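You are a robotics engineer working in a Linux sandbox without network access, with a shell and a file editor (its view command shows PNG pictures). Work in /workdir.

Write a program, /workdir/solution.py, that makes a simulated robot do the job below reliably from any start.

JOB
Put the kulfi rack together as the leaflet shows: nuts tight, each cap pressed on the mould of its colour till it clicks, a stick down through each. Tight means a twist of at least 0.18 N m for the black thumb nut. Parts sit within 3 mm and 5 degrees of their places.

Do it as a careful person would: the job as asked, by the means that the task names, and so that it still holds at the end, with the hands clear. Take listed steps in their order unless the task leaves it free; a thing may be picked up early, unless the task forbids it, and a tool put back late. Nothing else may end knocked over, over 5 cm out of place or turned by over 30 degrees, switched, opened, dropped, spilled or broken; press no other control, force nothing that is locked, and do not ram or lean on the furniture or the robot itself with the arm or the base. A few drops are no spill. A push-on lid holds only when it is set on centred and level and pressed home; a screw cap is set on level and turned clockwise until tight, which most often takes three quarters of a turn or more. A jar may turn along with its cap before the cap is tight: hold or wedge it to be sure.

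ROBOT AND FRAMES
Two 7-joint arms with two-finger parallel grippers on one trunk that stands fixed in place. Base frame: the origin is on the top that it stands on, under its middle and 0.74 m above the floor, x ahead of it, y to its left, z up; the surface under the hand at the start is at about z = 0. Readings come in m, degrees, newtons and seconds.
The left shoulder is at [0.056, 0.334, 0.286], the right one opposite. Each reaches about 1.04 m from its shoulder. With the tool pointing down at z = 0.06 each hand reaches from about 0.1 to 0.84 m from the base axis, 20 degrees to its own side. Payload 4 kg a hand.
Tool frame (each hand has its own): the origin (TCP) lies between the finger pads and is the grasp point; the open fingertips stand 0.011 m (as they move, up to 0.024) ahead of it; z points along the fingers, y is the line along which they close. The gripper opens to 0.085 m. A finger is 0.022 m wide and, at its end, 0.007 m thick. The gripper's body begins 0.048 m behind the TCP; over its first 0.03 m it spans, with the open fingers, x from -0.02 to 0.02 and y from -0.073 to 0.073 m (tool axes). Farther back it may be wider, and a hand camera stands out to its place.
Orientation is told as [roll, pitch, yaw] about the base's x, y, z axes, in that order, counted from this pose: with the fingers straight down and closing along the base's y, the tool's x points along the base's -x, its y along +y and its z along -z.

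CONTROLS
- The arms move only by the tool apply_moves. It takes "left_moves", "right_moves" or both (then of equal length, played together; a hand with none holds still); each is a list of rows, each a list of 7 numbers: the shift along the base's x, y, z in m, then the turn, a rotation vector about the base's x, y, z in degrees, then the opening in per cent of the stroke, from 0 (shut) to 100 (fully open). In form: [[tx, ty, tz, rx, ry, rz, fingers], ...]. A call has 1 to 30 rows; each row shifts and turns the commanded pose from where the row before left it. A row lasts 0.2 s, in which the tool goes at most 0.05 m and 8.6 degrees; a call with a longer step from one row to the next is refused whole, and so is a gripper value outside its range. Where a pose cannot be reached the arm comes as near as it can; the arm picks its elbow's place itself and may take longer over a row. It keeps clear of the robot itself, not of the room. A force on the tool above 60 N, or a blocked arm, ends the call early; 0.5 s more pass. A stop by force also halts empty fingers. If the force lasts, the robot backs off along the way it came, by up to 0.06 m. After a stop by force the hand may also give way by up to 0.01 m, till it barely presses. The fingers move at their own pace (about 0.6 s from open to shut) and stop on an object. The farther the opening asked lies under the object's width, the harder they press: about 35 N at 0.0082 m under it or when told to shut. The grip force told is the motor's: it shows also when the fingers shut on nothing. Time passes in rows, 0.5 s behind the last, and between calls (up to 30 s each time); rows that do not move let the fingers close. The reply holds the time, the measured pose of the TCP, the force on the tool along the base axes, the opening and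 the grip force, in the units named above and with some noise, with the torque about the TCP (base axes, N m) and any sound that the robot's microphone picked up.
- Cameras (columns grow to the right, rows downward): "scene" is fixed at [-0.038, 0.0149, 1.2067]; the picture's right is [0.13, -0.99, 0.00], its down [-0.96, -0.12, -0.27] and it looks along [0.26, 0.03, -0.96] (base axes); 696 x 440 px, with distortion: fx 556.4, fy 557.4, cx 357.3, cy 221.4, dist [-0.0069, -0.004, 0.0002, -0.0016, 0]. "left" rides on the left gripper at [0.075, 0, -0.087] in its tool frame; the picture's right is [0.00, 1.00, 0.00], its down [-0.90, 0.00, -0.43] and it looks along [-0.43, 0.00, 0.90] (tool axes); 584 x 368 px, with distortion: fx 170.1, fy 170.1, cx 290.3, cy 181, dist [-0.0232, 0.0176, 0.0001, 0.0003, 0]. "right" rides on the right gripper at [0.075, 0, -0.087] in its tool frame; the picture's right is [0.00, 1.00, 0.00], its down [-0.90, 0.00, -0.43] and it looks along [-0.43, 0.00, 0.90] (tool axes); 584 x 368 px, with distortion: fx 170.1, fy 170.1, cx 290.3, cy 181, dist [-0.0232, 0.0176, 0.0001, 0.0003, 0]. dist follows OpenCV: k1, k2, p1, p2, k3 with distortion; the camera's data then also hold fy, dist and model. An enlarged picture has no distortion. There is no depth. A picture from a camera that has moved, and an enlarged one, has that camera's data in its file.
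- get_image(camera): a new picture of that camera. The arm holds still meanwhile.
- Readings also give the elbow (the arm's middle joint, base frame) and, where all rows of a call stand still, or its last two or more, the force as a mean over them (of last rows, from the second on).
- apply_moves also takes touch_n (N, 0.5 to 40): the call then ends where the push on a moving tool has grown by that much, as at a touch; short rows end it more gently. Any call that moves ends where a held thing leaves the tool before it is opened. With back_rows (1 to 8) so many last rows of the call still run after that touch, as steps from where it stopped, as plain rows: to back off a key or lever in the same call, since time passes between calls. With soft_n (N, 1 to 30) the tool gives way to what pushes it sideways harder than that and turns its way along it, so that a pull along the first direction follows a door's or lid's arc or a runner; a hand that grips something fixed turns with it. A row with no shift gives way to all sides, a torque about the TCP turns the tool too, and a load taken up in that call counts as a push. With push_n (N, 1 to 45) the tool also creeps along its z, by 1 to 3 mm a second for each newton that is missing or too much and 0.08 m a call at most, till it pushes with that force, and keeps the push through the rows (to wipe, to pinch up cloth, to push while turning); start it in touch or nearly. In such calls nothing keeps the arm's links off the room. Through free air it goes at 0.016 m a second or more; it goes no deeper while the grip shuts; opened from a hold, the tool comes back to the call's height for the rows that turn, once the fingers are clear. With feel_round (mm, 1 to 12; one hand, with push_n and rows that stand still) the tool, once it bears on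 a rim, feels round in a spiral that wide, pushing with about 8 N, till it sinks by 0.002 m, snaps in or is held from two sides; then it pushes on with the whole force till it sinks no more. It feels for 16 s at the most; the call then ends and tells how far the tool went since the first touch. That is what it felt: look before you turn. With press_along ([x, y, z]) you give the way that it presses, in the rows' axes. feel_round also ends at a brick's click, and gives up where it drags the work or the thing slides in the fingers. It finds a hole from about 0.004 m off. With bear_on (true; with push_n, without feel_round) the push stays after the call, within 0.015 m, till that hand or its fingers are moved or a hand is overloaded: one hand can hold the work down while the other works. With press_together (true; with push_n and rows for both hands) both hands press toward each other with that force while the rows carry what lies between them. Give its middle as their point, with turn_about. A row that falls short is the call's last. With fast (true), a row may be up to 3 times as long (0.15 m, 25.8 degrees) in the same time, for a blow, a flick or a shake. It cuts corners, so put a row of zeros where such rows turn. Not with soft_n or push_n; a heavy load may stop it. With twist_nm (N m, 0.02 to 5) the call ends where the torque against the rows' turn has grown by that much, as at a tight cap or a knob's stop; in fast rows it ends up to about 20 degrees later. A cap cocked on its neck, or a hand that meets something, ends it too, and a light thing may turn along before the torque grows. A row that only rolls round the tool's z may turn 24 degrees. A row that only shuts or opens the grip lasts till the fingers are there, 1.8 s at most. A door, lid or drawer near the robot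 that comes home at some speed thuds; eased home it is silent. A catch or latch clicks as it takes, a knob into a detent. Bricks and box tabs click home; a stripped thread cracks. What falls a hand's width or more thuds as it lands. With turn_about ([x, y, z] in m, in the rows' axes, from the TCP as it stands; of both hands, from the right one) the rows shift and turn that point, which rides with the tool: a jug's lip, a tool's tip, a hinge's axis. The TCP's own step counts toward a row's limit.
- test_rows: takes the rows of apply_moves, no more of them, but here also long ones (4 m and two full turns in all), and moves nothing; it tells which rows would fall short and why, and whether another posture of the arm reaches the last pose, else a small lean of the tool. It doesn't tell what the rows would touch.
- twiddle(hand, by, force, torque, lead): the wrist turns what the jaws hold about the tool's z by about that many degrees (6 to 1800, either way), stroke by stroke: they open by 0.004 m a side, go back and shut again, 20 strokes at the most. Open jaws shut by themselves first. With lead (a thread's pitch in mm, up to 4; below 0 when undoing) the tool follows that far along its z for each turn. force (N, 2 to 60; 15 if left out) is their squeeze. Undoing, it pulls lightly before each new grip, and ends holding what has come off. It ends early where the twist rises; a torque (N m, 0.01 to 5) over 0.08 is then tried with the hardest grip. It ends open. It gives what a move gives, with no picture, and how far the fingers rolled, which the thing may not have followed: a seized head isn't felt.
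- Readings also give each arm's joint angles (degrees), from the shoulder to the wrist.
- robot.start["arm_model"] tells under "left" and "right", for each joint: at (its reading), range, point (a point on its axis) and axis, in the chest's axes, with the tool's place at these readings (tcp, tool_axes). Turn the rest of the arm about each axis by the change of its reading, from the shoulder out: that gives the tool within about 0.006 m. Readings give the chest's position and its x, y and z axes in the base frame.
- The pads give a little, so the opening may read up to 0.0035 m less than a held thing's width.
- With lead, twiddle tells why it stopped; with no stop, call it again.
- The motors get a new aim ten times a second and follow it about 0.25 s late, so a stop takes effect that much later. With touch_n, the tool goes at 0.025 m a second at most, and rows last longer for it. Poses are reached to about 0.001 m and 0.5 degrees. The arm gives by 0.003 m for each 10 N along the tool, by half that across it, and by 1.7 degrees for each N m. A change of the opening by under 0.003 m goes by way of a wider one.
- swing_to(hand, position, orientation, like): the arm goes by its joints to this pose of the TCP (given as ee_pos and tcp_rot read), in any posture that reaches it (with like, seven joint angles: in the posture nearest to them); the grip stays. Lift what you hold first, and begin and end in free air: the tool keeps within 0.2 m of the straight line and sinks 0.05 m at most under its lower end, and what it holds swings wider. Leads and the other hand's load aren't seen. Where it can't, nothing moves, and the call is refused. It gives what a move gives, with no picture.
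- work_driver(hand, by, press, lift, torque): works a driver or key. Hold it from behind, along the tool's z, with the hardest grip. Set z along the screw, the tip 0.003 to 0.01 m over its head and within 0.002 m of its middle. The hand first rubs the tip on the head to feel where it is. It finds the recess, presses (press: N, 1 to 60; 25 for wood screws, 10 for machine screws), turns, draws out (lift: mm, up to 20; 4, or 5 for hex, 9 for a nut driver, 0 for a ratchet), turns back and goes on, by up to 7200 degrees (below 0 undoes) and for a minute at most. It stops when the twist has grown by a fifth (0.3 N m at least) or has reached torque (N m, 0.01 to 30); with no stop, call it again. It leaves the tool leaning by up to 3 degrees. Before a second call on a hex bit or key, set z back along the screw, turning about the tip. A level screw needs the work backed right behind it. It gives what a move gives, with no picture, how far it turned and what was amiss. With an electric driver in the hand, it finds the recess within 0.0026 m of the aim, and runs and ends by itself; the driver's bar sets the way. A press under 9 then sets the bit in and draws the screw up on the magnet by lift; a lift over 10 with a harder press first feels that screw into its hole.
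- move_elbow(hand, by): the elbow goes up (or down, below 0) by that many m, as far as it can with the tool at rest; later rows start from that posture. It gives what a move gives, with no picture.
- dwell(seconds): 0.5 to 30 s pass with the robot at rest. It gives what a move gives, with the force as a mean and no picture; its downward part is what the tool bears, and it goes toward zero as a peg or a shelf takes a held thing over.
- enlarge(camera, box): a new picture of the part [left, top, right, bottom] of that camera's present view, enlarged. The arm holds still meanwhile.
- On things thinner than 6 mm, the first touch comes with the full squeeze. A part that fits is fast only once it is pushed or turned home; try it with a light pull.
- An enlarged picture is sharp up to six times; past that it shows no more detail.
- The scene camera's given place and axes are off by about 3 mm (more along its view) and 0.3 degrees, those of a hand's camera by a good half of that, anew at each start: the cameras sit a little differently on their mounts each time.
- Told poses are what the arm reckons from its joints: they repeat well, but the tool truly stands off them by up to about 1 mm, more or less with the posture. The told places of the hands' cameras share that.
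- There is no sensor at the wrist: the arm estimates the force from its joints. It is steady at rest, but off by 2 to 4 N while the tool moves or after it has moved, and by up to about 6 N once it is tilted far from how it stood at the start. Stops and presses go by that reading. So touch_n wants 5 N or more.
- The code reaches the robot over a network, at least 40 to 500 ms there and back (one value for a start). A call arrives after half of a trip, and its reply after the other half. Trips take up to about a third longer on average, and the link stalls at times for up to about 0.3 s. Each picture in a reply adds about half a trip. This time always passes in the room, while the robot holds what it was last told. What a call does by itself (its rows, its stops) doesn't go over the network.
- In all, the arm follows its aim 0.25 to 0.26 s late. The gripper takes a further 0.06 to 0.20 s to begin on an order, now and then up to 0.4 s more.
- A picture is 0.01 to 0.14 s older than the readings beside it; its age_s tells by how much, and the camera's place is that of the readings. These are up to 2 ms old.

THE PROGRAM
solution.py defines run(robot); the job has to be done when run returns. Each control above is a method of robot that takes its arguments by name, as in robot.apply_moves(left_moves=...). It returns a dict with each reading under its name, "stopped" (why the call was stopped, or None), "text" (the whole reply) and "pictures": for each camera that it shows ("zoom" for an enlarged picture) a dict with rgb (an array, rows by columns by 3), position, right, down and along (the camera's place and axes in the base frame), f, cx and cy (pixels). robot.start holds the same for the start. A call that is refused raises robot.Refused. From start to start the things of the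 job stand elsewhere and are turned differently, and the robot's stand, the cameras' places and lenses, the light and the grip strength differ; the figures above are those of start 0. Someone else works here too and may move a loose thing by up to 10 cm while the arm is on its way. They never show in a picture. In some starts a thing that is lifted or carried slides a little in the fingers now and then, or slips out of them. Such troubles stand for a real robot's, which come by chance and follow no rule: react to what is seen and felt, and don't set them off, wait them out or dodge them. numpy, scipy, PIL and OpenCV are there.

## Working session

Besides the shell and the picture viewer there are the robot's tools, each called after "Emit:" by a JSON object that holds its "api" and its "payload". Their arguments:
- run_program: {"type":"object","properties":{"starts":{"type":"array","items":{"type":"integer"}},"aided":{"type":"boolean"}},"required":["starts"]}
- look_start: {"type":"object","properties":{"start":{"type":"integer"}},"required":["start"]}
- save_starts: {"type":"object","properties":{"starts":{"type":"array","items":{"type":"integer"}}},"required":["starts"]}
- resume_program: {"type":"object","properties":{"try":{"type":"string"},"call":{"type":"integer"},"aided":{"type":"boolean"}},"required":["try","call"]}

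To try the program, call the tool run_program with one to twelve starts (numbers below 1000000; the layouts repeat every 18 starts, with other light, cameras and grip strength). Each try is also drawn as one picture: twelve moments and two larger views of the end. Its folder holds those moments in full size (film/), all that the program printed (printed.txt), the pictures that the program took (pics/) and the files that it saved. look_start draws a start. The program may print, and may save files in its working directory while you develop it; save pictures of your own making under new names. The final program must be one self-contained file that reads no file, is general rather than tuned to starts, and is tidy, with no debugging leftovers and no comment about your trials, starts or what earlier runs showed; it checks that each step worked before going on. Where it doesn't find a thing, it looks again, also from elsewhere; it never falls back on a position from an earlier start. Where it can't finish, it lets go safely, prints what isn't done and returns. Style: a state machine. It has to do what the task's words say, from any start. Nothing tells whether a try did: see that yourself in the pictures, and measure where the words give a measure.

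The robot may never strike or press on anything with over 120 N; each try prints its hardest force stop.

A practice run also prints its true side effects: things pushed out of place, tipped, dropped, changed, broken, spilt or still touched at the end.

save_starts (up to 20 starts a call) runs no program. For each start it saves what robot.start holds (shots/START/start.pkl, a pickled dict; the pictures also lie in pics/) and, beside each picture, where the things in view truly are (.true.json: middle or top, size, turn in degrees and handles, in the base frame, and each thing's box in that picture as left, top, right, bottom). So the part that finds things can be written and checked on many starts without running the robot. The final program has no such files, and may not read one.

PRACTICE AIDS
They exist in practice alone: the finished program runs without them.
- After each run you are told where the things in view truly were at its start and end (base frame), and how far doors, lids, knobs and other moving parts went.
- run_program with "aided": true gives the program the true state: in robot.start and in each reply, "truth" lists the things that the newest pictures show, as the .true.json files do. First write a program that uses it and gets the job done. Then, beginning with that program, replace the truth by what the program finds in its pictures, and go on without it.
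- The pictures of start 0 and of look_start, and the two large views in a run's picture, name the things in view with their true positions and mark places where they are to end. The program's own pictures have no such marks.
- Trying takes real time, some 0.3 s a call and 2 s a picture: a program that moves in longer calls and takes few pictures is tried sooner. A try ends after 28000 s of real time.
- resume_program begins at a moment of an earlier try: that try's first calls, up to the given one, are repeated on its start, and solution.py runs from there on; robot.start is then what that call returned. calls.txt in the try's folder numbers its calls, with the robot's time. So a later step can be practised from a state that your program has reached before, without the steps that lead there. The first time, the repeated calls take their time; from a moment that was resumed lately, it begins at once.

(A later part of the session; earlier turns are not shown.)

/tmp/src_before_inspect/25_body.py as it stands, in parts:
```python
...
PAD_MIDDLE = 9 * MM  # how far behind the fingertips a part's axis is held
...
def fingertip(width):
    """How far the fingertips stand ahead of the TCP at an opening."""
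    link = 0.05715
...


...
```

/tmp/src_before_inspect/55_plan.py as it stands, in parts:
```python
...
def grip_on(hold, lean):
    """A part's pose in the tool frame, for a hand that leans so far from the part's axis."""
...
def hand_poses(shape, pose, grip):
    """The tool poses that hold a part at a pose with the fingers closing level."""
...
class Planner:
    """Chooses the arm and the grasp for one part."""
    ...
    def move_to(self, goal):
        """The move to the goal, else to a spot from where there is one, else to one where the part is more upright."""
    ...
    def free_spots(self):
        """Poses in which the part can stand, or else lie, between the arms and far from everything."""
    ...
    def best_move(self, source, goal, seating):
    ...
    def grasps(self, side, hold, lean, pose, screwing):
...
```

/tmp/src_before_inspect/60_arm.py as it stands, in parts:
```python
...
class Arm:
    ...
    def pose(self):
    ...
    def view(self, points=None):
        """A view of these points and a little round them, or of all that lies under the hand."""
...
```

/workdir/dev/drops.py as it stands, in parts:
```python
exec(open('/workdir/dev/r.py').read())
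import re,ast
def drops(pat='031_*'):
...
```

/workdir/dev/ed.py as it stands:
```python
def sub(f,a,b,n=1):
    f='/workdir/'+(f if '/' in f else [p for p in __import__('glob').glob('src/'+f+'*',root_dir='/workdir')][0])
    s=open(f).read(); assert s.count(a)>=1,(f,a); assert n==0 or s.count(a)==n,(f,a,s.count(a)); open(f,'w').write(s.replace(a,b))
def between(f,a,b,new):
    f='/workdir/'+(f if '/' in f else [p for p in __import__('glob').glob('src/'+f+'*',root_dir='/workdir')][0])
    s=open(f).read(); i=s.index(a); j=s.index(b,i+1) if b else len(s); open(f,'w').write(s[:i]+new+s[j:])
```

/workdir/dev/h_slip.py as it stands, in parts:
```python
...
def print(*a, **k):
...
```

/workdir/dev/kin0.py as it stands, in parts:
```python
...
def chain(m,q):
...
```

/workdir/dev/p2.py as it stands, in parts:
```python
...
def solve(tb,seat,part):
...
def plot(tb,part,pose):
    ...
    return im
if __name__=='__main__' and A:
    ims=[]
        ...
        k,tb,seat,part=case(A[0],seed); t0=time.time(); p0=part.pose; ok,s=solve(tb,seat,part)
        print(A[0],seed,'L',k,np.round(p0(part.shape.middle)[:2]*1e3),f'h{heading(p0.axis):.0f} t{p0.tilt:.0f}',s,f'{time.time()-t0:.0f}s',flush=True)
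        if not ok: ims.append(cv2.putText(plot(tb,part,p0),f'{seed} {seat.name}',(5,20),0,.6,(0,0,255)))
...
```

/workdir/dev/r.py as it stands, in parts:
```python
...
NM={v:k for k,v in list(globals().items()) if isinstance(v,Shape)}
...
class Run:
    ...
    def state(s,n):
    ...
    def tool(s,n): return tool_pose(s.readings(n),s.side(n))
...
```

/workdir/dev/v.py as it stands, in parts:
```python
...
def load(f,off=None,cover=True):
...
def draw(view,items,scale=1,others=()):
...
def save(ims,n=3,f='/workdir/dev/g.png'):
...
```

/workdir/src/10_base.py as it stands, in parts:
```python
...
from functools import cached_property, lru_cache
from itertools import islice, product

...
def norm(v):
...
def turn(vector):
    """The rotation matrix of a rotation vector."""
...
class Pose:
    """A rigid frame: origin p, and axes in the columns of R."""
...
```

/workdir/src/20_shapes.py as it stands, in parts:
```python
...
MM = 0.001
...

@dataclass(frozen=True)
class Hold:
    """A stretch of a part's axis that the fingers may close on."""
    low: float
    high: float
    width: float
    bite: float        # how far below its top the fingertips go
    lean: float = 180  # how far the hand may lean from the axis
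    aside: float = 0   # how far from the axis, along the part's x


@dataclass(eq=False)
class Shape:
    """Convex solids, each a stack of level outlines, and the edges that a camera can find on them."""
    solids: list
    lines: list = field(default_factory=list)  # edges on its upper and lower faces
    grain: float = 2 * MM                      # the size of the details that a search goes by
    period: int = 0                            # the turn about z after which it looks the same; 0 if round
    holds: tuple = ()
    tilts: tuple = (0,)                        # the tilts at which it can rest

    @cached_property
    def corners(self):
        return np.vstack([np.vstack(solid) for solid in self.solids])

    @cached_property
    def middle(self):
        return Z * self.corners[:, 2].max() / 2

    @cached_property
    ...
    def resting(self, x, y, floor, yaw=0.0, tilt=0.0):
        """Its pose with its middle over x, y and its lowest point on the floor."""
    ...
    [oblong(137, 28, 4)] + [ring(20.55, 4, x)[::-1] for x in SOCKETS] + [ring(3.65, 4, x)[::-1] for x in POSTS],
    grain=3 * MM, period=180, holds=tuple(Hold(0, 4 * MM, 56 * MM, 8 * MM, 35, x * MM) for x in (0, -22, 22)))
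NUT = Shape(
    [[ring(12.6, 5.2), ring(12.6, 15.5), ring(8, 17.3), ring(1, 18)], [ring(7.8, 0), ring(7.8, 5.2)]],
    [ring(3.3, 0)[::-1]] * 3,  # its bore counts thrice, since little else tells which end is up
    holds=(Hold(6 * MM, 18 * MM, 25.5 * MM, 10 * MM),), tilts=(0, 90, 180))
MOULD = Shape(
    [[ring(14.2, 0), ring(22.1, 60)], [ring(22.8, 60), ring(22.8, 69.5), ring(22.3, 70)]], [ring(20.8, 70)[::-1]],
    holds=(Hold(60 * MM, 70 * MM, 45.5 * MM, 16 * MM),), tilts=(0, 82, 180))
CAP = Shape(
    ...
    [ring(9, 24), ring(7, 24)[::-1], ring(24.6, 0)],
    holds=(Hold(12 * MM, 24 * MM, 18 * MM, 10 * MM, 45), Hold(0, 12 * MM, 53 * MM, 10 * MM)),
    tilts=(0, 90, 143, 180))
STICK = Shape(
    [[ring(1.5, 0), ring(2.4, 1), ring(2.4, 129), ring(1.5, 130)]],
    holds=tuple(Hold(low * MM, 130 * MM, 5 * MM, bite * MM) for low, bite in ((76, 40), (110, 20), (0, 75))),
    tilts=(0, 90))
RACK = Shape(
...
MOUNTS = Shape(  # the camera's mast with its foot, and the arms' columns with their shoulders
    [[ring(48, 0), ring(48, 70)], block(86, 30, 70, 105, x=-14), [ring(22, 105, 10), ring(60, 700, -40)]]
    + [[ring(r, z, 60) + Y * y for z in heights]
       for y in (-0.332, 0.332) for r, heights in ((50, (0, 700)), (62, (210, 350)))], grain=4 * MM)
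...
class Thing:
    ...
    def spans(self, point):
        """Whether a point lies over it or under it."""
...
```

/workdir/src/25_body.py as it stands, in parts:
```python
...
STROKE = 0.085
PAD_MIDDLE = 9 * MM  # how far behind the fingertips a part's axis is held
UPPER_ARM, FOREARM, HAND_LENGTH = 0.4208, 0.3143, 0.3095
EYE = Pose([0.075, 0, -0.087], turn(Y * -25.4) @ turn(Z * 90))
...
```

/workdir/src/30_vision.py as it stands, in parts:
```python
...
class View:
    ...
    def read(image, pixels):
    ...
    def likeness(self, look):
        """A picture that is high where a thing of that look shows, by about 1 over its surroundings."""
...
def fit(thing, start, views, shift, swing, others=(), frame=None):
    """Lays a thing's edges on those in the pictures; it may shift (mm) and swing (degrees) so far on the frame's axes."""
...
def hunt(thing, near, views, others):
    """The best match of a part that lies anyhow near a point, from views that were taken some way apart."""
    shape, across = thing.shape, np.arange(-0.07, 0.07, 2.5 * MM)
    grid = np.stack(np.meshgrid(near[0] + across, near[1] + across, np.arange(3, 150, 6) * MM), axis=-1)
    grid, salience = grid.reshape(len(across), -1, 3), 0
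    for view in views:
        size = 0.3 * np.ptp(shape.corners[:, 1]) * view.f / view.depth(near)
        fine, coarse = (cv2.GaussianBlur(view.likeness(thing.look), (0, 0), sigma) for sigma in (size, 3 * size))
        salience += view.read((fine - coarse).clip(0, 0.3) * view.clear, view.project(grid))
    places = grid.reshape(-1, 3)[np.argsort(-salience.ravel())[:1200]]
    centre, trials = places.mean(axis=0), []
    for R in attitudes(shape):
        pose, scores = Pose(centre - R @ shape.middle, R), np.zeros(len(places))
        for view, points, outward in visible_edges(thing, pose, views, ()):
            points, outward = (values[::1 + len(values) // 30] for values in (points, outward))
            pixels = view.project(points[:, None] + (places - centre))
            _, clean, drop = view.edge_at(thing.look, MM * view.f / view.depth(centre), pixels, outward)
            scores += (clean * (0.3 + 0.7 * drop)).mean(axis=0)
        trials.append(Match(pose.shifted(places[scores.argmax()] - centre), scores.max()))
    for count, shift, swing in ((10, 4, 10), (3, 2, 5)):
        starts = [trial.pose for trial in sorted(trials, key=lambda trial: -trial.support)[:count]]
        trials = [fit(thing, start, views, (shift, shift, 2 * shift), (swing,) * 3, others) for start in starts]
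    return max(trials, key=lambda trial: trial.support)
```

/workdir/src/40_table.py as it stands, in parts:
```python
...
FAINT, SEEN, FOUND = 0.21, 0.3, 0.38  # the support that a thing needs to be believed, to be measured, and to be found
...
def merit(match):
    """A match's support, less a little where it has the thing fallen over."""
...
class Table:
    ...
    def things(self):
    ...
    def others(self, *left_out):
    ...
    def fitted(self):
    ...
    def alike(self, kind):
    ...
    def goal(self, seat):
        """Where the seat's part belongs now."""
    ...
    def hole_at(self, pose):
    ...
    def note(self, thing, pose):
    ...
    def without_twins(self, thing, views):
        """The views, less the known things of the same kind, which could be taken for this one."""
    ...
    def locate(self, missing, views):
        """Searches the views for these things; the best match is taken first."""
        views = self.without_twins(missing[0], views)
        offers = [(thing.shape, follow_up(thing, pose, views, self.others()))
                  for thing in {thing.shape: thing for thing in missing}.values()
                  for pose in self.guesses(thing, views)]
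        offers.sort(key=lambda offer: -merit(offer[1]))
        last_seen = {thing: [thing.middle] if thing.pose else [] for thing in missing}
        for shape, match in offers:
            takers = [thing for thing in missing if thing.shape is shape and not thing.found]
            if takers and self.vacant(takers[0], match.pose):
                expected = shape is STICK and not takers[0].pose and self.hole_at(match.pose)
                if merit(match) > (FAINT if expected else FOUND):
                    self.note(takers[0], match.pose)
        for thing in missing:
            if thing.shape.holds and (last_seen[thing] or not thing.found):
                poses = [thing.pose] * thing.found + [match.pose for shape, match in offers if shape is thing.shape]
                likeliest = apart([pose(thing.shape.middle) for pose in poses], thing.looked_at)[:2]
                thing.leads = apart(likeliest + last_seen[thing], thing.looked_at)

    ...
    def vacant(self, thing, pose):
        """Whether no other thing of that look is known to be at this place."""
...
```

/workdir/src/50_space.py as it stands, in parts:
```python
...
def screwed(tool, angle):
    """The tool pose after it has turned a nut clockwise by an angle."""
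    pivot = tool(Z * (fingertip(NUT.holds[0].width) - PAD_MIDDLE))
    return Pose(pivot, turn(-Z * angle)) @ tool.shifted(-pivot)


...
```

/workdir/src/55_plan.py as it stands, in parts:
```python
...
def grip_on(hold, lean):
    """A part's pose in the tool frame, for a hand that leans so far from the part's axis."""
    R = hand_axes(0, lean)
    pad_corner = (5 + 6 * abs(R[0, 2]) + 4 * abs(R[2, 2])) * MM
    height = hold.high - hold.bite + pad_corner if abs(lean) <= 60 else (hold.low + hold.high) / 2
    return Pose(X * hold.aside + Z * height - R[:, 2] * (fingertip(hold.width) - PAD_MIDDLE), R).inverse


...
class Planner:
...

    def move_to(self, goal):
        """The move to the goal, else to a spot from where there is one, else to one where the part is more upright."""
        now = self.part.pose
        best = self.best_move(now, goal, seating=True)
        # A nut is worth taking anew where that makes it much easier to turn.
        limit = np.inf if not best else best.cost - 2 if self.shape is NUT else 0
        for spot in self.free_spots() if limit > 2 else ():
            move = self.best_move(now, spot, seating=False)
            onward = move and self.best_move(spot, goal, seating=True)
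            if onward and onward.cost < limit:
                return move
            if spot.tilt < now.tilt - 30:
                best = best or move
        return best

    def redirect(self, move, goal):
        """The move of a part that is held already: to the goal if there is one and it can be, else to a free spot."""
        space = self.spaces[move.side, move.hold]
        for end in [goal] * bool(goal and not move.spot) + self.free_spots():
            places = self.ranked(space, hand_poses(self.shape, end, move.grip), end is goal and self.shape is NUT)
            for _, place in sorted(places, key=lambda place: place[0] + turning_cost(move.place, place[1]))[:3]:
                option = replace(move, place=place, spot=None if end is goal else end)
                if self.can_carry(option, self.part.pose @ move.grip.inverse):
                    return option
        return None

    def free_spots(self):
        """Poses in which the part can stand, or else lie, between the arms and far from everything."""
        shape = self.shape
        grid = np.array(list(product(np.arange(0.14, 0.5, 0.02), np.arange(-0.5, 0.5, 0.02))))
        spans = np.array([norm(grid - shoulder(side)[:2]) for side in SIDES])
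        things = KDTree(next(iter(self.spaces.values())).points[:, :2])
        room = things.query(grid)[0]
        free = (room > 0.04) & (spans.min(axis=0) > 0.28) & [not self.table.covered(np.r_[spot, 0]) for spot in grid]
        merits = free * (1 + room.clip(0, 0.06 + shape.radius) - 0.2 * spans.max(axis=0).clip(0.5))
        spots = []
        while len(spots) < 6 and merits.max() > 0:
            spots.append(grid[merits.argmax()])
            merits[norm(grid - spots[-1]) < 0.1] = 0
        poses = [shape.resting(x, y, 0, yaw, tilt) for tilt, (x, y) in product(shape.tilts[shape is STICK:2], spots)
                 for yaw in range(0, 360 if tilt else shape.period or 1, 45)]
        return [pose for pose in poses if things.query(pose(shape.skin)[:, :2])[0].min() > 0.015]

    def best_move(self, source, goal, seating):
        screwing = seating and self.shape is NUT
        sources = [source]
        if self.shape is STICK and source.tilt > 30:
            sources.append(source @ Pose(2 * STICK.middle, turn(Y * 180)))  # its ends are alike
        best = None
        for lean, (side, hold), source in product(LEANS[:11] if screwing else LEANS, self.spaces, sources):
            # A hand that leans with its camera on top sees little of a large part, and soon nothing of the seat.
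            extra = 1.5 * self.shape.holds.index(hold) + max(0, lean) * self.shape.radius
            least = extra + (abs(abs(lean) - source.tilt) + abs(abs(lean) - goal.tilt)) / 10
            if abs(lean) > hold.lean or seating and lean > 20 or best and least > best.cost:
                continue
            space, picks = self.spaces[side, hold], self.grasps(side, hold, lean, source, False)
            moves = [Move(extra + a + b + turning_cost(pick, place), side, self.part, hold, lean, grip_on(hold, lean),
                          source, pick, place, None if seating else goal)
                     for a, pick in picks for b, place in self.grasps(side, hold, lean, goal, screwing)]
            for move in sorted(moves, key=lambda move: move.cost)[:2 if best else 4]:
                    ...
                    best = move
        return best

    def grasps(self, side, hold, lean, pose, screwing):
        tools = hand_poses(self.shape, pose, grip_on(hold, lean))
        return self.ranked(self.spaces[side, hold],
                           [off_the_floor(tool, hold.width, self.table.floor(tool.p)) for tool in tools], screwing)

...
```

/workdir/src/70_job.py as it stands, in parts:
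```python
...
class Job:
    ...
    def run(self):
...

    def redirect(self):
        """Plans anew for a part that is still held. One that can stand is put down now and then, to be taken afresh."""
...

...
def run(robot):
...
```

```bash
cd /workdir && cat > dev/t12.py <<'EOF'
exec(open('/workdir/dev/drops.py').read())
D=drops(); rng=np.random.default_rng(0); ims=[]
for i in map(int,sys.argv[1:]):
    d=D[i]; r=d['run']; t=d['truth']; st=r.state(d['ns'][-1]); part=st['move'].part; tb=st['table']; V=tb.without_twins(part,[r.view(n) for n in d['ns']])
    near=np.r_[np.array(t['centre'][:2])+rng.normal(0,.015,2),.02]; m=hunt(part,near,V,tb.others(part)); print(i,m.support,(m.pose(part.shape.middle)-t['centre'])*1e3,m.pose.tilt)
    for v in V:
        ims.append(cv2.resize(draw(v,[(part,m.pose)],1,tb.others(part)),(300,300)))
    for v in V[:2]: ims.append(cv2.resize(np.uint8(np.dstack([v.likeness(part.look)]*3).clip(0,1)*255),(300,300)))
save(ims,5)
EOF
OMP_NUM_THREADS=1 python dev/t12.py 75 48 76 57 10
```

```text
75 0.09972479285007031 [15.0379 30.7668 60.6514] 27.73475609270972
48 0.6401842242798644 [ 0.9877 -0.1077  1.4665] 93.31860770499769
76 0.6077247849170944 [ -1.1474 -12.2273  -3.0791] 62.59562936450329
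57 0.605149383228288 [-4.52    6.8758 -7.3053] 18.949699002911498
10 0.4686869122614897 [ 59.7267 -41.327   -2.6064] 90.17475157559497
```

View /workdir/dev/g.png

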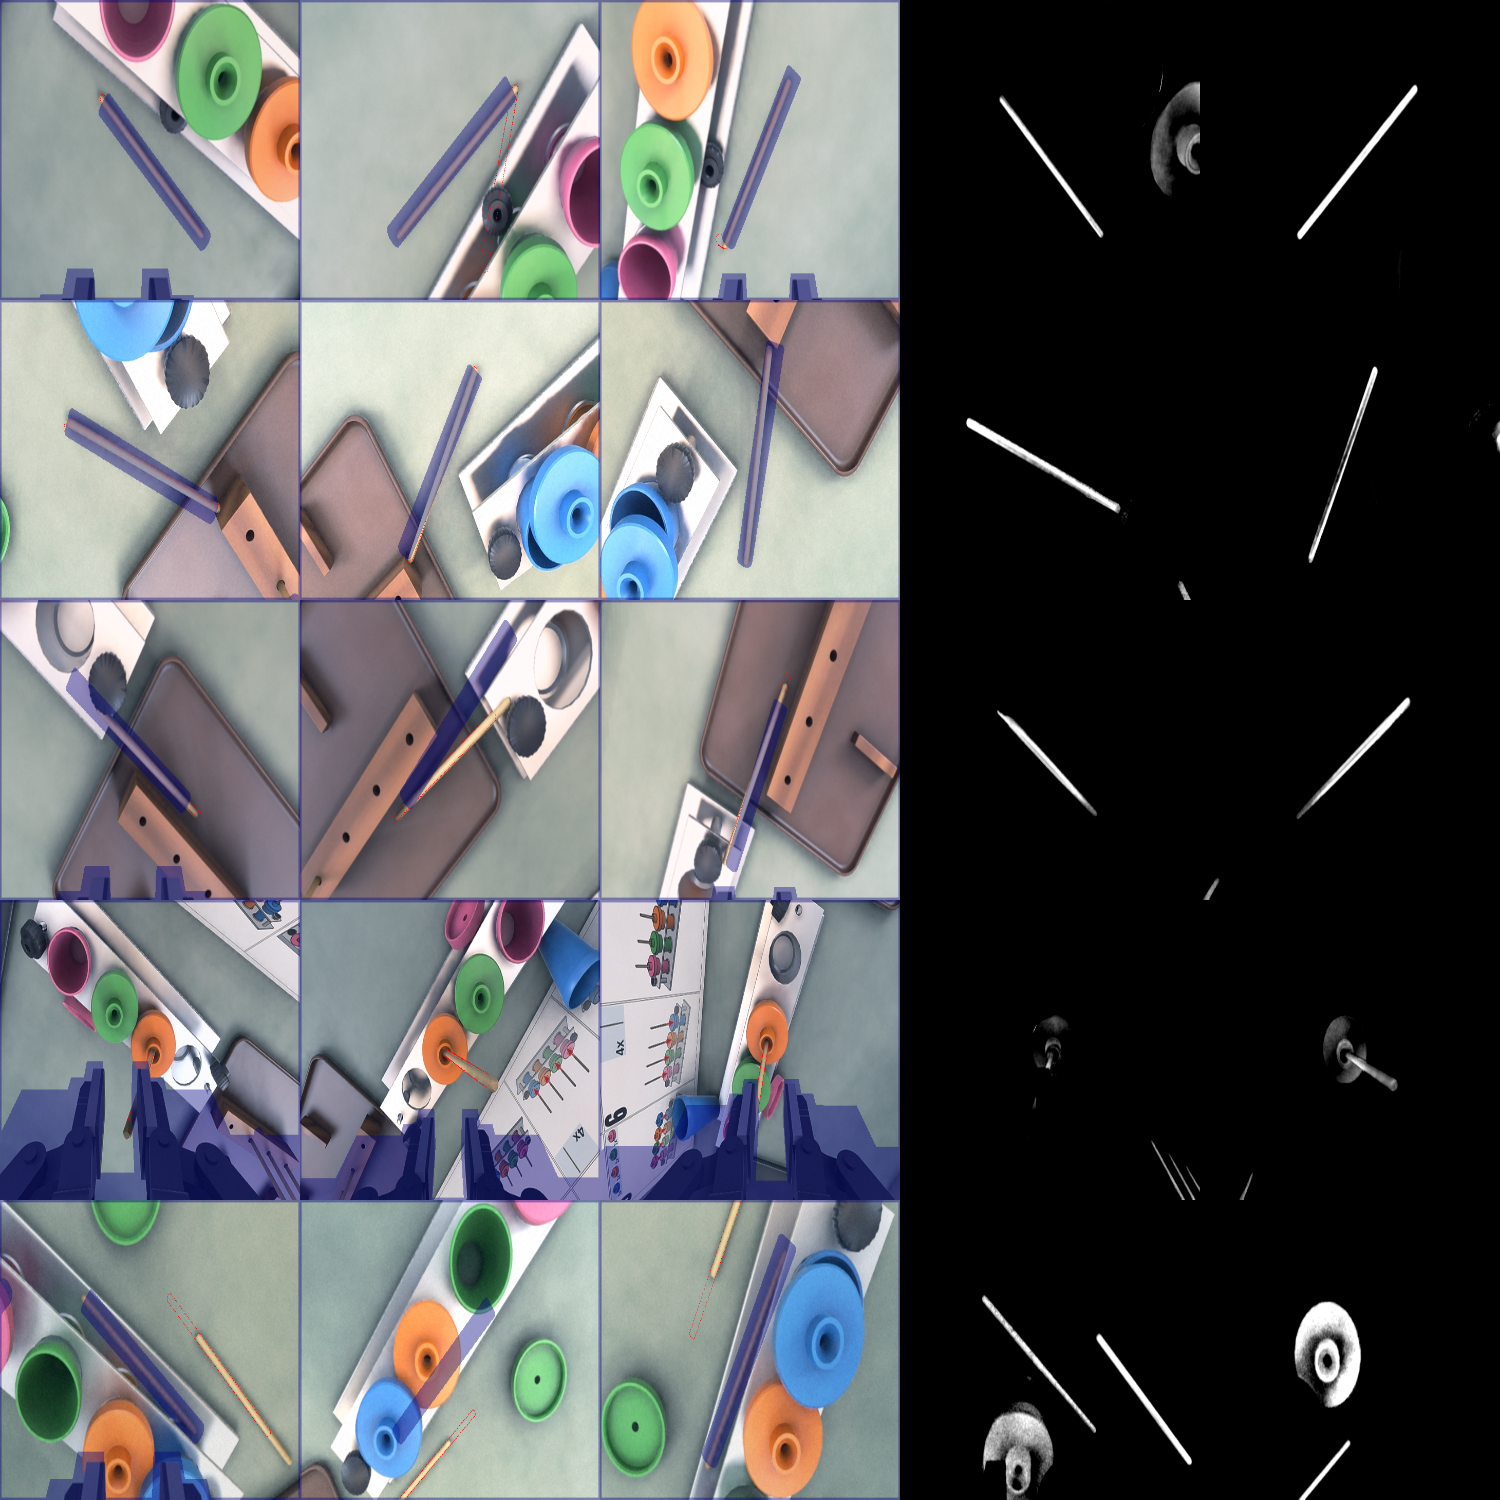

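```bash
cd /workdir && cat > /tmp/e.py <<'EOF'
exec(open('/workdir/dev/ed.py').read())
between('30','''    for count, shift, swing in ((10, 4, 10), (3, 2, 5)):''','''    return max(trials, key''','''    # The second round lets a long part slide along its length.
    for count, shift, swing in ((10, (5, 5, 6), 10), (3, 0.3 * np.ptp(shape.corners, axis=0) / MM, 2), (3, (2, 2, 3), 5)):
        starts = [trial.pose for trial in sorted(trials, key=lambda trial: -trial.support)[:count]]
        trials = [fit(thing, start, views, shift, (swing,) * 3, others, start @ Pose(shape.middle)) for start in starts]
''')
sub('40','''                expected = shape is STICK and not takers[0].pose and self.hole_at(match.pose)
                if merit(match) > (FAINT if expected else FOUND):
                    self.note(takers[0], match.pose)
''','''                self.note(takers[0], match.pose)
''')
sub('40','''            if takers and self.vacant(takers[0], match.pose):
''','''            needed = FAINT if shape is STICK and self.hole_at(match.pose) else FOUND
            if takers and merit(match) > needed and self.vacant(takers[0], match.pose):
''')
sub('dev/t11.py',"    near=np.r_","""    for tw in tb.alike(part):
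        if tw.found and norm(tw.middle-t['centre'])<.05 and tw.pose.tilt>20: tw.found=False
    near=np.r_""")
EOF
python /tmp/e.py
export OMP_NUM_THREADS=1; (python dev/t11.py 0 > /tmp/a.txt 2>&1 &  python dev/t11.py 1 > /tmp/b.txt 2>&1; wait); cat /tmp/a.txt /tmp/b.txt
```

```text
44 pink cap 3 [0.336, 0.028, 0.02] 151 True [ 2.  2. -5.] -5
31 first nut 3 [0.402, -0.213, 0.021] 90 True [14.  1. -0.] 0
57 stick for th 3 [0.397, -0.153, 0.145] 14 True [-4.  7. -6.] 5
```

```bash
cd /workdir && cat > dev/p3.py <<'EOF'
# planner on the recorded drops (cached by t11): p3.py half [idx..]
import sys; B=sys.argv[1:]; sys.argv=sys.argv[:1]
exec(open('/workdir/dev/p2.py').read().split("if __name__=='__main__' and A")[0])
exec(open('/workdir/dev/r.py').read().split('\n',2)[2])
C={**pickle.load(open('/workdir/dev/drops0.pkl','rb')),**pickle.load(open('/workdir/dev/drops1.pkl','rb'))}; R={}; ims=[]
def drop_case(i):
    d,n,p,Rm=C[i]; r=R[d]=R.get(d) or Run(d); st=r.state(n); tb=st['table']; part=st['move'].part; part.pose,part.found=Pose(p,Rm),True
    for t in tb.others(part,*tb.fitted()):
        if t.shape.holds and (t.pose.tilt>20 or tb.rack.spans(t.middle)): t.found=False
    return tb,next(s for s in tb.seats if not s.part),part
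if __name__=='__main__' and B:
  for k,i in enumerate(map(int,B[1:]) if B[1:] else sorted(C)):
    if k%2!=int(B[0]): continue
    tb,seat,part=drop_case(i); p0=part.pose; t0=time.time(); ok,s=solve(tb,seat,part)
    print(i,NM[part.shape],np.round(p0(part.shape.middle)*1e3).astype(int),f't{p0.tilt:.0f}',s,f'{time.time()-t0:.0f}s',flush=True)
    if not ok: ims.append(cv2.putText(plot(tb,part,p0),f'{i} {seat.name}',(5,20),0,.6,(0,0,255)))
  if ims: save(ims[:9],3,f'/workdir/dev/g_{B[0]}.png')
EOF
export OMP_NUM_THREADS=1; (timeout 570 python dev/p3.py 0 > /tmp/a.txt 2>&1 &  timeout 570 python dev/p3.py 1 > /tmp/b.txt 2>&1; wait); cat /tmp/a.txt /tmp/b.txt | sort -k2,2 -k1n
```

```text
5 CAP [164 237  20] t15  r0:15/0c3 4s
6 CAP [273  44  12] t180  r135:45/45c19>t90 r-45:45/45c13 10s
7 CAP [161 161  12] t0  r0:0/0c0 1s
8 CAP [231 -97  93] t5  r0:5/0c1 1s
16 CAP [456 162  12] t180  l145:35/55c21>t90 r-90:0/0c4>t90 l-70:20/70c14 12s
17 CAP [232 175  15] t145  r-140:5/50c10>t90 l-35:55/35c13 14s
28 CAP [198  23  12] t180  r145:35/55c18>t90 l90:0/0c5>t90 l-65:25/65c14 14s
29 CAP [301  -7  66] t0  l0:0/0c0 1s
35 CAP [322  84  16] t0  l0:0/0c0 1s
36 CAP [400 263  16] t0  l0:0/0c1 1s
45 CAP [358 -87  91] t12  r0:12/0c1 3s
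47 CAP [ 354 -195   94] t0  r0:0/0c0 1s
54 CAP [359 -76  23] t120  l-125:5/35c11>t90 l-70:20/70c14 4s
55 CAP [ 396 -109   84] t0  r0:0/0c0 1s
56 CAP [ 81 100  12] t0  r-5:5/5c1 2s
63 CAP [306 -82  12] t180  r135:45/45c19>t90 l40:50/40c14>t0 r0:0/0c0 12s
64 CAP [172 -92  12] t0  l0:0/0c1 1s
72 CAP [299 -47  15] t144  r100:44/10c14>t90 l-70:20/70c15 2s
73 CAP [ 233 -134   12] t0  l0:0/0c1 1s
74 CAP [ 98 117  12] t0  r0:0/0c0 1s
2 MOULD [410 286  25] t74  l60:14/60c14>t0 r0:0/0c0 4s
3 MOULD [507 241  19] t81  l-70:11/70c14 1s
4 MOULD [446 124  19] t82  l80:2/80c17>t0 r0:0/0c0 4s
13 MOULD [295 416  23] t81  r-40:41/40c11 1s
15 MOULD [278 198  19] t82  r-65:17/65c13 1s
25 MOULD [407 248  26] t96  NONE 2s
26 MOULD [416 182  24] t68  l-55:13/55c9 4s
32 MOULD [113 145  35] t0  r0:0/0c0 1s
33 MOULD [415   5  19] t80  NONE 1s
34 MOULD [249 -18  35] t0  r0:0/0c0 1s
41 MOULD [522 215  19] t82  l55:27/55c17>t0 l0:0/0c0 3s
42 MOULD [416  88  39] t0  l0:0/0c0 1s
43 MOULD [464 -21  19] t82  l-90:8/8c4>t82 r-50:32/50c12 16s
51 MOULD [169  -3  19] t81  l-70:11/70c14 1s
52 MOULD [381 110  23] t81  l-60:21/60c12 1s
53 MOULD [472 -25  34] t40  r-35:5/35c7 2s
60 MOULD [ 290 -113   22] t73  NONE 1s
61 MOULD [521 314  19] t82  l-60:22/60c12 0s
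62 MOULD [331  47  39] t39  r-25:14/25c5 3s
69 MOULD [264  83  23] t82  r-55:27/55c11 1s
70 MOULD [373 445  19] t81  l-65:16/65c13 0s
71 MOULD [435  14  39] t168  NONE 5s
0 NUT [ 277 -166    9] t0  r0:0/0c4 9s
1 NUT [ 470 -519    9] t0  r0:0/0c1 3s
11 NUT [ 299 -143   17] t91  l55:36/55c16>t0 r0:0/0c3 11s
12 NUT [ 252 -130   17] t91  NONE 1s
23 NUT [ 410 -193    9] t180  NONE 5s
24 NUT [ 295 -496   13] t0  r0:0/0c1 2s
39 NUT [ 414 -329   17] t90  NONE 59s
40 NUT [ 306 -157   13] t90  NONE 1s
49 NUT [ 312 -103    9] t180  NONE 6s
50 NUT [ 620 -520    9] t180  r-130:50/40c13>t90 NONE 73s
59 NUT [  62 -702   13] t91  NONE 82s
67 NUT [ 478 -146    9] t180  NONE 5s
68 NUT [ 473 -432    9] t0  r0:0/0c1 1s
9 STICK [235 -47  10] t90  NONE 17s
10 STICK [236 -47  10] t91  NONE 22s
30 STICK [ 299 -298   69] t2  r-5:3/5c1 1s
37 STICK [ 292 -192    2] t90  l-65:25/65c12 3s
38 STICK [ 347 -379   66] t3  r0:3/0c1 1s
48 STICK [ 304 -270    8] t84  l-70:26/70c17 1s
65 STICK [ 348 -338   68] t2  r0:2/0c1 0s
66 STICK [ 278 -202    3] t93  l-75:18/75c17 2s
75 STICK [ 324 -123    3] t89  NONE 28s
76 STICK [ 381 -328   36] t64  NONE 17s
```

```bash
cd /workdir && cat > dev/p4.py <<'EOF'
import sys; I=list(map(int,sys.argv[1:])); sys.argv=sys.argv[:1]
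exec(open('/workdir/dev/p3.py').read())
ims=[]
for i in I:
    tb,seat,part=drop_case(i); c=part.middle; im=np.full((330,330,3),255,np.uint8); px=lambda P:np.c_[165-(P[:,1]-c[1])*900,165-(P[:,0]-c[0])*900].astype(int)
    P=np.vstack([MOUNTS.skin]+[t.pose(t.shape.skin) for t in tb.others(part)]); P=P[np.argsort(P[:,2])]
    for u,z in zip(px(P),P[:,2]): cv2.circle(im,tuple(map(int,u)),0 if z<.015 else 1,(150,150,150) if z<.015 else (0,140,0) if z<.04 else (0,0,255) if z<.1 else (0,0,0),-1)
    for u in px(part.pose(part.shape.skin)): cv2.circle(im,tuple(map(int,u)),1,(255,0,0),-1)
    a,b=px(np.array([c,c+part.pose.axis*.05])); cv2.arrowedLine(im,tuple(map(int,a)),tuple(map(int,b)),(255,0,255))
    ims.append(cv2.rectangle(cv2.putText(im,f'{i} {NM[part.shape]} t{part.pose.tilt:.0f}',(5,20),0,.6,(200,0,0)),(0,0),(329,329),0))
save(ims,5)
EOF
OMP_NUM_THREADS=1 python dev/p4.py 12 23 39 40 49 50 59 67 25 33 60 71 9 75 76
```

```text
(no output)
```

View /workdir/dev/g.png

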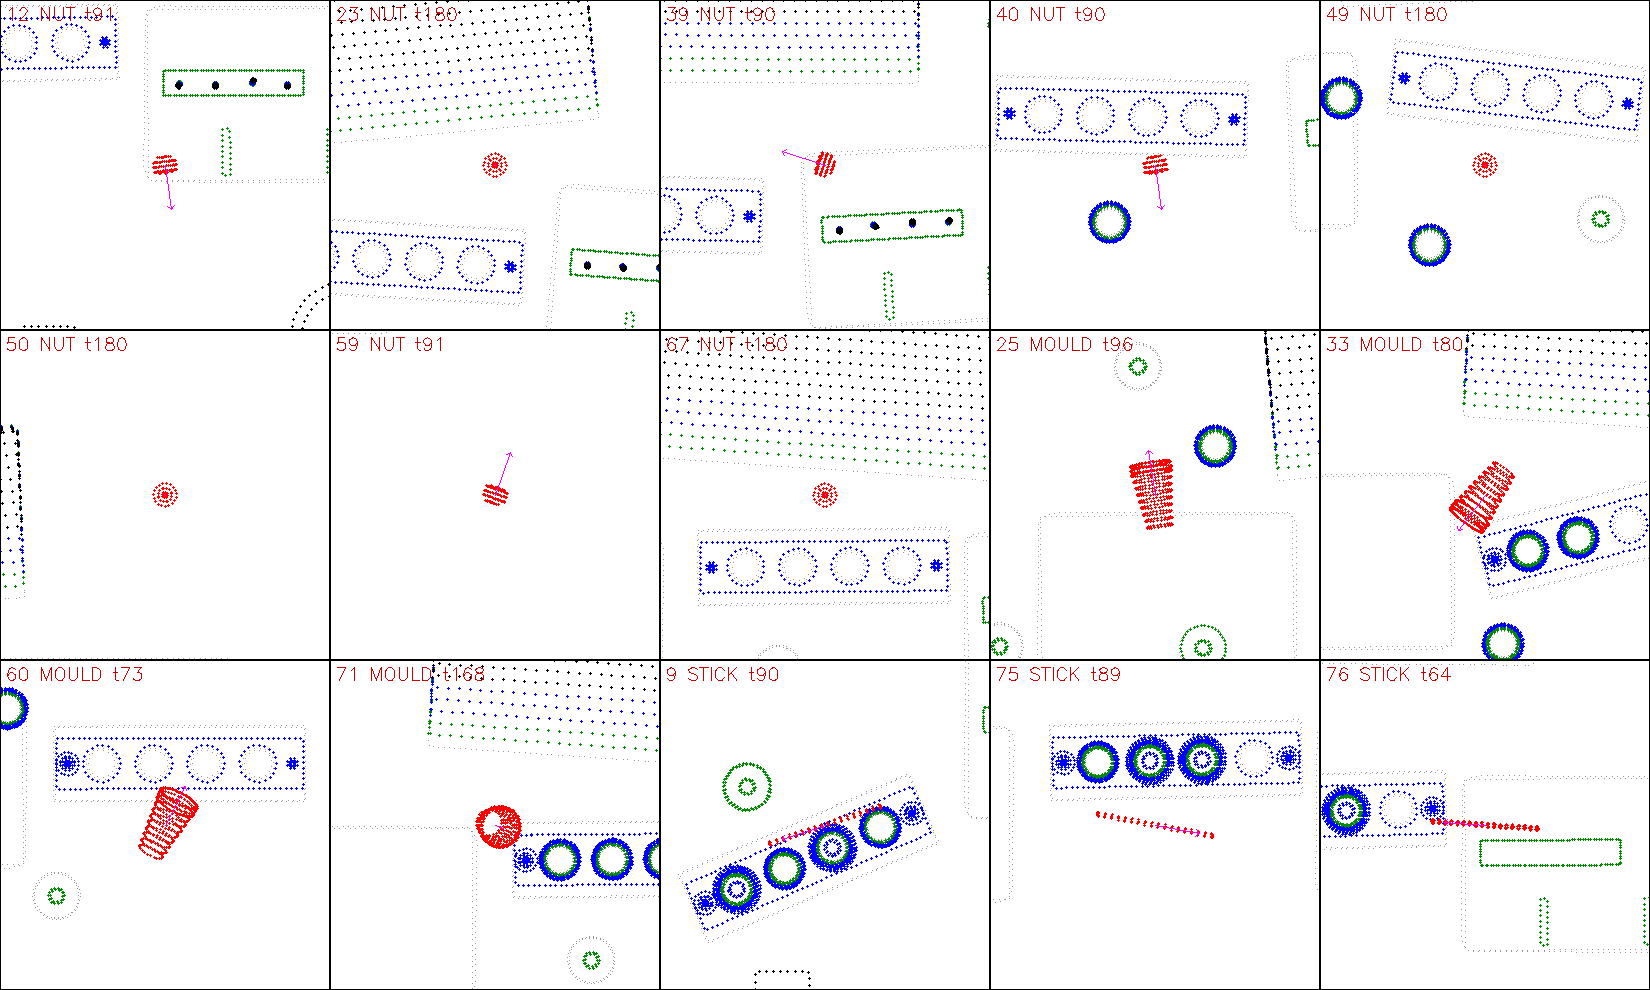

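```bash
cd /workdir && cat > /tmp/e.py <<'EOF'
exec(open('/workdir/dev/ed.py').read())
between('20','''@dataclass(frozen=True)
class Hold:''','''@dataclass(eq=False)
class Shape:''','''@dataclass(frozen=True)
class Hold:
    """A stretch of a part's axis that the fingers may close on."""
    low: float
    high: float
    width: float
    bite: float   # how far below its top the fingertips go
    depth: float  # how far past the axis they go when they come from the side
    aside: float  # how far from the axis they close, along the part's x
    leans: tuple  # the least and the most that the hand may lean from the axis


def hold_of(low, high, width, bite, depth=9, aside=0, leans=(0, 180)):
    return Hold(*(length * MM for length in (low, high, width, bite, depth, aside)), leans)


''')
sub('20','''    tilts: tuple = (0,)                        # the tilts at which it can rest
''','''    tilts: tuple = (0,)                        # the tilts at which it can rest
    set_downs: tuple = (0,)                    # those at which it may be let go of on the table
''')
sub('20','holds=tuple(Hold(0, 4 * MM, 56 * MM, 8 * MM, 35, x * MM) for x in (0, -22, 22)))','holds=tuple(hold_of(0, 4, 56, 8, aside=x, leans=(0, 35)) for x in (0, -22, 22)))')
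sub('20','holds=(Hold(6 * MM, 18 * MM, 25.5 * MM, 10 * MM),), tilts=(0, 90, 180))','holds=(hold_of(6, 18, 25.5, 10), hold_of(6, 18, 25.5, 13, depth=3)), tilts=(0, 90, 180), set_downs=(0, 90, 180))')
sub('20','''    holds=(Hold(60 * MM, 70 * MM, 45.5 * MM, 16 * MM),), tilts=(0, 82, 180))''','''    holds=(hold_of(60, 70, 45.5, 16), hold_of(60, 70, 45.5, 14, depth=3),
           hold_of(28, 42, 39, 14, depth=3, leans=(70, 180)), hold_of(4, 18, 33, 14, depth=3, leans=(70, 180))),
    tilts=(0, 82, 180), set_downs=(0, 82, 180))''')
sub('20','''    holds=(Hold(12 * MM, 24 * MM, 18 * MM, 10 * MM, 45), Hold(0, 12 * MM, 53 * MM, 10 * MM)),
    tilts=(0, 90, 143, 180))''','''    holds=(hold_of(12, 24, 18, 10, leans=(0, 45)), hold_of(0, 12, 53, 10), hold_of(0, 12, 53, 10, depth=3)),
    tilts=(0, 143, 180), set_downs=(0, 45, 60, 143, 180))  # from up to 60 it falls upright''')
sub('20','''    holds=tuple(Hold(low * MM, 130 * MM, 5 * MM, bite * MM) for low, bite in ((76, 40), (110, 20), (0, 75))),
    tilts=(0, 90))''','''    holds=(hold_of(76, 130, 5, 40), hold_of(110, 130, 5, 20), hold_of(0, 130, 5, 75)), tilts=(0, 90), set_downs=(90,))''')
sub('25','''PAD_MIDDLE = 9 * MM  # how far behind the fingertips a part's axis is held
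''','')
sub('50','''    pivot = tool(Z * (fingertip(NUT.holds[0].width) - PAD_MIDDLE))''','''    hold = NUT.holds[0]
    pivot = tool(Z * (fingertip(hold.width) - hold.depth))''')
sub('55','''    pad_corner = (5 + 6 * abs(R[0, 2]) + 4 * abs(R[2, 2])) * MM''','''    pad_corner = 5 * MM + 6 * MM * abs(R[0, 2]) + (hold.depth - 5 * MM) * abs(R[2, 2])''')
sub('55','PAD_MIDDLE','hold.depth')
between('55','    def move_to(self, goal):','    def redirect(','''    def move_to(self, goal):
        """The move to the goal, else to a spot from where there is one; else a fallen part is taken into the open."""
        now = self.part.pose
        best = self.best_move(now, goal, seating=True)
        # A nut is worth taking anew where that makes it much easier to turn.
        limit = np.inf if not best else best.cost - 2 if self.shape is NUT else 0
        for spot in self.free_spots() if limit > 2 else ():
            if best and spot.tilt > (best.spot or goal).tilt + 10:
                break
            move = self.best_move(now, spot, seating=False)
            onward = move and self.best_move(spot, goal, seating=True)
            if onward and onward.cost < limit:
                return move
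            if now.tilt > 20 and (spot.tilt < now.tilt - 30 or norm(spot(self.shape.middle) - self.part.middle) > 0.05):
                best = best or move
        return best

''')
sub('55','''        poses = [shape.resting(x, y, 0, yaw, tilt) for tilt, (x, y) in product(shape.tilts[shape is STICK:2], spots)
                 for yaw in range(0, 360 if tilt else shape.period or 1, 45)]''','''        poses = [shape.resting(x, y, 0, yaw, tilt) for tilt, (x, y) in product(shape.set_downs, spots)
                 for yaw in range(0, 360 if tilt % 180 else shape.period or 1, 45)]''')
sub('55','''            if abs(lean) > hold.lean or seating and lean > 20 or best and least > best.cost:
                continue
''','''            suited = not seating or -55 <= lean <= 20 and (hold is self.shape.holds[0] or not screwing)
            if not (suited and hold.leans[0] <= abs(lean) <= hold.leans[1]) or best and least > best.cost:
                continue
''')
EOF
python /tmp/e.py
export OMP_NUM_THREADS=1; L="12 23 39 40 49 50 59 67 25 33 60 71 6 16 17 28 54 63 72 37 48 66 76 3 43 51"; (timeout 570 python dev/p3.py 0 $L > /tmp/a.txt 2>&1 &  timeout 570 python dev/p3.py 1 $L > /tmp/b.txt 2>&1; wait); cat /tmp/a.txt /tmp/b.txt | sort -k2,2 -k1n
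```

```text
12 NUT [ 252 -130   17] t91  l90:1/0c5>t90 l45:45/45c13>t0 r0:0/0c1 73s
23 NUT [ 410 -193    9] t180  r-175:5/5c2>t180 l-175:5/5c2>t180 l135:45/45c16>t90 r85:5/5c5>t90 l-85:5/5c5>t90 LOOP 166s
39 NUT [ 414 -329   17] t90  r-90:0/0c3>t90 r50:40/50c21>t0 l0:0/0c1 93s
40 NUT [ 306 -157   13] t90  r-85:5/5c7>t90 r50:40/50c21>t0 r0:0/0c2 22s
49 NUT [ 312 -103    9] t180  r-175:5/5c1>t180 r140:40/50c15>t90 l90:0/0c2>t90 r90:0/0c2>t90 r90:0/0c2>t90 LOOP 272s
50 NUT [ 620 -520    9] t180  r-130:50/40c13>t90 r-90:0/0c2>t90 r90:0/0c2>t90 r90:0/0c2>t90 r90:0/0c2>t90 LOOP 326s
```

```bash
cd /workdir && cat > /tmp/e.py <<'EOF'
exec(open('/workdir/dev/ed.py').read())
between('55','    def move_to(self, goal):','    def redirect(','''    def move_to(self, goal):
        """The move to the goal, else to a spot from where there is one; else a fallen part is taken into the open."""
        now = self.part.pose
        best = self.best_move(now, goal, seating=True)
        # A nut is worth taking anew where that makes it much easier to turn.
        limit = np.inf if not best else best.cost - 2 if self.shape is NUT else 0
        for spot in self.free_spots() if limit > 2 else ():
            if best and spot.tilt > (best.spot or goal).tilt + 10:
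                break
            onward = self.best_move(spot, goal, seating=True)
            useful = onward and onward.cost < limit
            move = self.best_move(now, spot, seating=False) if useful or not best and now.tilt > 20 else None
            if move and useful:
                return move
            best = best or move
        return best

''')
sub('55','''        for end in [goal] * bool(goal and not move.spot) + self.free_spots():''','''        for end in chain([goal] * bool(goal and not move.spot), self.free_spots()):''')
sub('10','import islice,','import chain, islice,')
sub('55','''        return [pose for pose in poses if things.query(pose(shape.skin)[:, :2])[0].min() > 0.015]
''','''        return (pose for pose in poses if things.query(pose(shape.skin)[:, :2])[0].min() > 0.015 and self.handy(pose))

    def handy(self, spot):
        """Whether a part that lies so can be taken with a hand that leans well toward its top."""
        lean = 5 * round(spot.tilt / 5) - 45
        return lean < 20 or any(self.grasps(side, hold, sign * lean, spot, False)
                                for (side, hold), sign in product(self.spaces, (1, -1)))
''')
sub('55','''            if not (suited and hold.leans[0] <= abs(lean) <= hold.leans[1]) or best and least > best.cost:''','''            if not suited or best and least > best.cost:''')
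sub('55','''        tools = hand_poses(self.shape, pose, grip_on(hold, lean))
''','''        tools = hand_poses(self.shape, pose, grip_on(hold, lean)) if hold.leans[0] <= abs(lean) <= hold.leans[1] else []
''')
EOF
python /tmp/e.py
export OMP_NUM_THREADS=1; L="12 23 39 40 49 50 59 67 25 33 60 71 6 16 17 28 54 63 72 37 48 66 76 3 43 51"; (timeout 570 python dev/p3.py 0 $L > /tmp/a.txt 2>&1 &  timeout 570 python dev/p3.py 1 $L > /tmp/b.txt 2>&1; wait); cat /tmp/a.txt /tmp/b.txt | sort -k2,2 -k1n
```

```text
6 CAP [273  44  12] t180  r-155:25/12c7>t143 l100:43/55c20>t45 l-25:20/25c6 206s
16 CAP [456 162  12] t180  r-150:30/7c9>t143 l100:43/55c18>t45 r15:30/15c7 231s
25 MOULD [407 248  26] t96  r-95:1/13c9>t82 l-35:47/35c12 21s
33 MOULD [415   5  19] t80  l-85:5/3c7>t82 r-30:52/30c11 15s
60 MOULD [ 290 -113   22] t73  r70:3/70c19>t0 l0:0/0c0 6s
71 MOULD [435  14  39] t168  l-130:38/48c18>t82 r-30:52/30c11 38s
12 NUT [ 252 -130   17] t91  l90:1/0c5>t90 l45:45/45c13>t0 r0:0/0c1 36s
23 NUT [ 410 -193    9] t180  r-175:5/5c2>t180 l-175:5/5c2>t180 l-175:5/5c2>t180 l-175:5/5c2>t180 l-175:5/5c2>t180 LOOP 132s
39 NUT [ 414 -329   17] t90  r85:5/5c4>t90 l45:45/45c18>t0 r0:0/0c1 36s
40 NUT [ 306 -157   13] t90  l-85:5/5c7>t90 l45:45/45c18>t0 r0:0/0c1 25s
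49 NUT [ 312 -103    9] t180  r-175:5/5c1>t180 r140:40/50c15>t90 l90:0/0c2>t90 r50:40/50c14>t0 l0:0/0c1 82s
50 NUT [ 620 -520    9] t180  r140:40/50c15>t90 l90:0/0c2>t90 r50:40/50c14>t0 l0:0/0c2 53s
59 NUT [  62 -702   13] t91  r-90:1/0c2>t90 l50:40/50c17>t0 r0:0/0c1 36s
67 NUT [ 478 -146    9] t180  r-175:5/5c2>t180 r135:45/45c14>t90 l90:0/0c3>t90 r45:45/45c14>t0 l0:0/0c1 65s
```

```bash
cd /workdir && cat > /tmp/prof.py <<'EOF'
import sys; I=int(sys.argv[1]); sys.argv=sys.argv[:1]
exec(open('/workdir/dev/p3.py').read())
import cProfile,pstats
tb,seat,part=drop_case(I)
cProfile.run('m=Planner(tb,part,[]).move_to(tb.goal(seat))',f'/tmp/prof{I}')
pstats.Stats(f'/tmp/prof{I}').sort_stats('cumtime').print_stats('workdir',16)
EOF
export OMP_NUM_THREADS=1; (python /tmp/prof.py 6 | grep workdir | cut -c1-130 > /tmp/a.txt & python /tmp/prof.py 12 | grep workdir | cut -c1-130 > /tmp/b.txt; wait); cat /tmp/a.txt; echo; cat /tmp/b.txt
```

```text
   List reduced from 234 to 81 due to restriction <'workdir'>
        1    0.003    0.003  191.031  191.031 /workdir/src/55_plan.py:67(move_to)
      196    0.837    0.004  189.649    0.968 /workdir/src/55_plan.py:118(best_move)
      682    0.087    0.000  108.502    0.159 /workdir/src/50_space.py:127(route)
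    11112    0.079    0.000  107.668    0.010 /workdir/src/50_space.py:152(<genexpr>)
     5194    0.038    0.000  107.588    0.021 /workdir/src/50_space.py:136(leg)
    41303    0.310    0.000   97.730    0.002 /workdir/src/50_space.py:132(passable)
    13659    0.131    0.000   62.415    0.005 /workdir/src/55_plan.py:141(grasps)
    56287   28.854    0.001   59.941    0.001 /workdir/src/50_space.py:69(gap)
    50883   17.820    0.000   59.707    0.001 /workdir/src/50_space.py:80(reaches)
    13659    0.053    0.000   52.224    0.004 /workdir/src/55_plan.py:146(ranked)
    16982    0.224    0.000   52.161    0.003 /workdir/src/50_space.py:97(cost)
  1018304    1.562    0.000   41.625    0.000 /workdir/src/10_base.py:23(norm)
      341    0.009    0.000   29.570    0.087 /workdir/src/55_plan.py:156(can_carry)
    11576    0.428    0.000   27.092    0.002 /workdir/src/50_space.py:92(admits)
   320342    2.456    0.000   26.727    0.000 /workdir/src/10_base.py:40(angle_between)
   125687    0.867    0.000   20.693    0.000 /workdir/src/50_space.py:32(offset)

   List reduced from 237 to 84 due to restriction <'workdir'>
        1    0.001    0.001   18.110   18.110 /workdir/src/55_plan.py:67(move_to)
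       29    0.036    0.001   16.869    0.582 /workdir/src/55_plan.py:118(best_move)
     1086    0.010    0.000   10.052    0.009 /workdir/src/55_plan.py:141(grasps)
     1086    0.005    0.000    8.924    0.008 /workdir/src/55_plan.py:146(ranked)
     3030    0.025    0.000    8.918    0.003 /workdir/src/50_space.py:97(cost)
       28    0.005    0.000    6.614    0.236 /workdir/src/50_space.py:127(route)
      748    0.005    0.000    6.579    0.009 /workdir/src/50_space.py:152(<genexpr>)
      358    0.002    0.000    6.574    0.018 /workdir/src/50_space.py:136(leg)
     4770    2.974    0.001    6.041    0.001 /workdir/src/50_space.py:69(gap)
     2069    0.053    0.000    5.996    0.003 /workdir/src/50_space.py:92(admits)
     4260    1.963    0.000    5.947    0.001 /workdir/src/50_space.py:80(reaches)
     2178    0.015    0.000    5.910    0.003 /workdir/src/50_space.py:132(passable)
    82845    0.116    0.000    3.998    0.000 /workdir/src/10_base.py:23(norm)
       96    0.004    0.000    3.180    0.033 /workdir/src/50_space.py:120(free_arc)
    23126    0.168    0.000    1.876    0.000 /workdir/src/10_base.py:40(angle_between)
     1704    0.029    0.000    1.769    0.001 /workdir/src/50_space.py:101(<genexpr>)
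```

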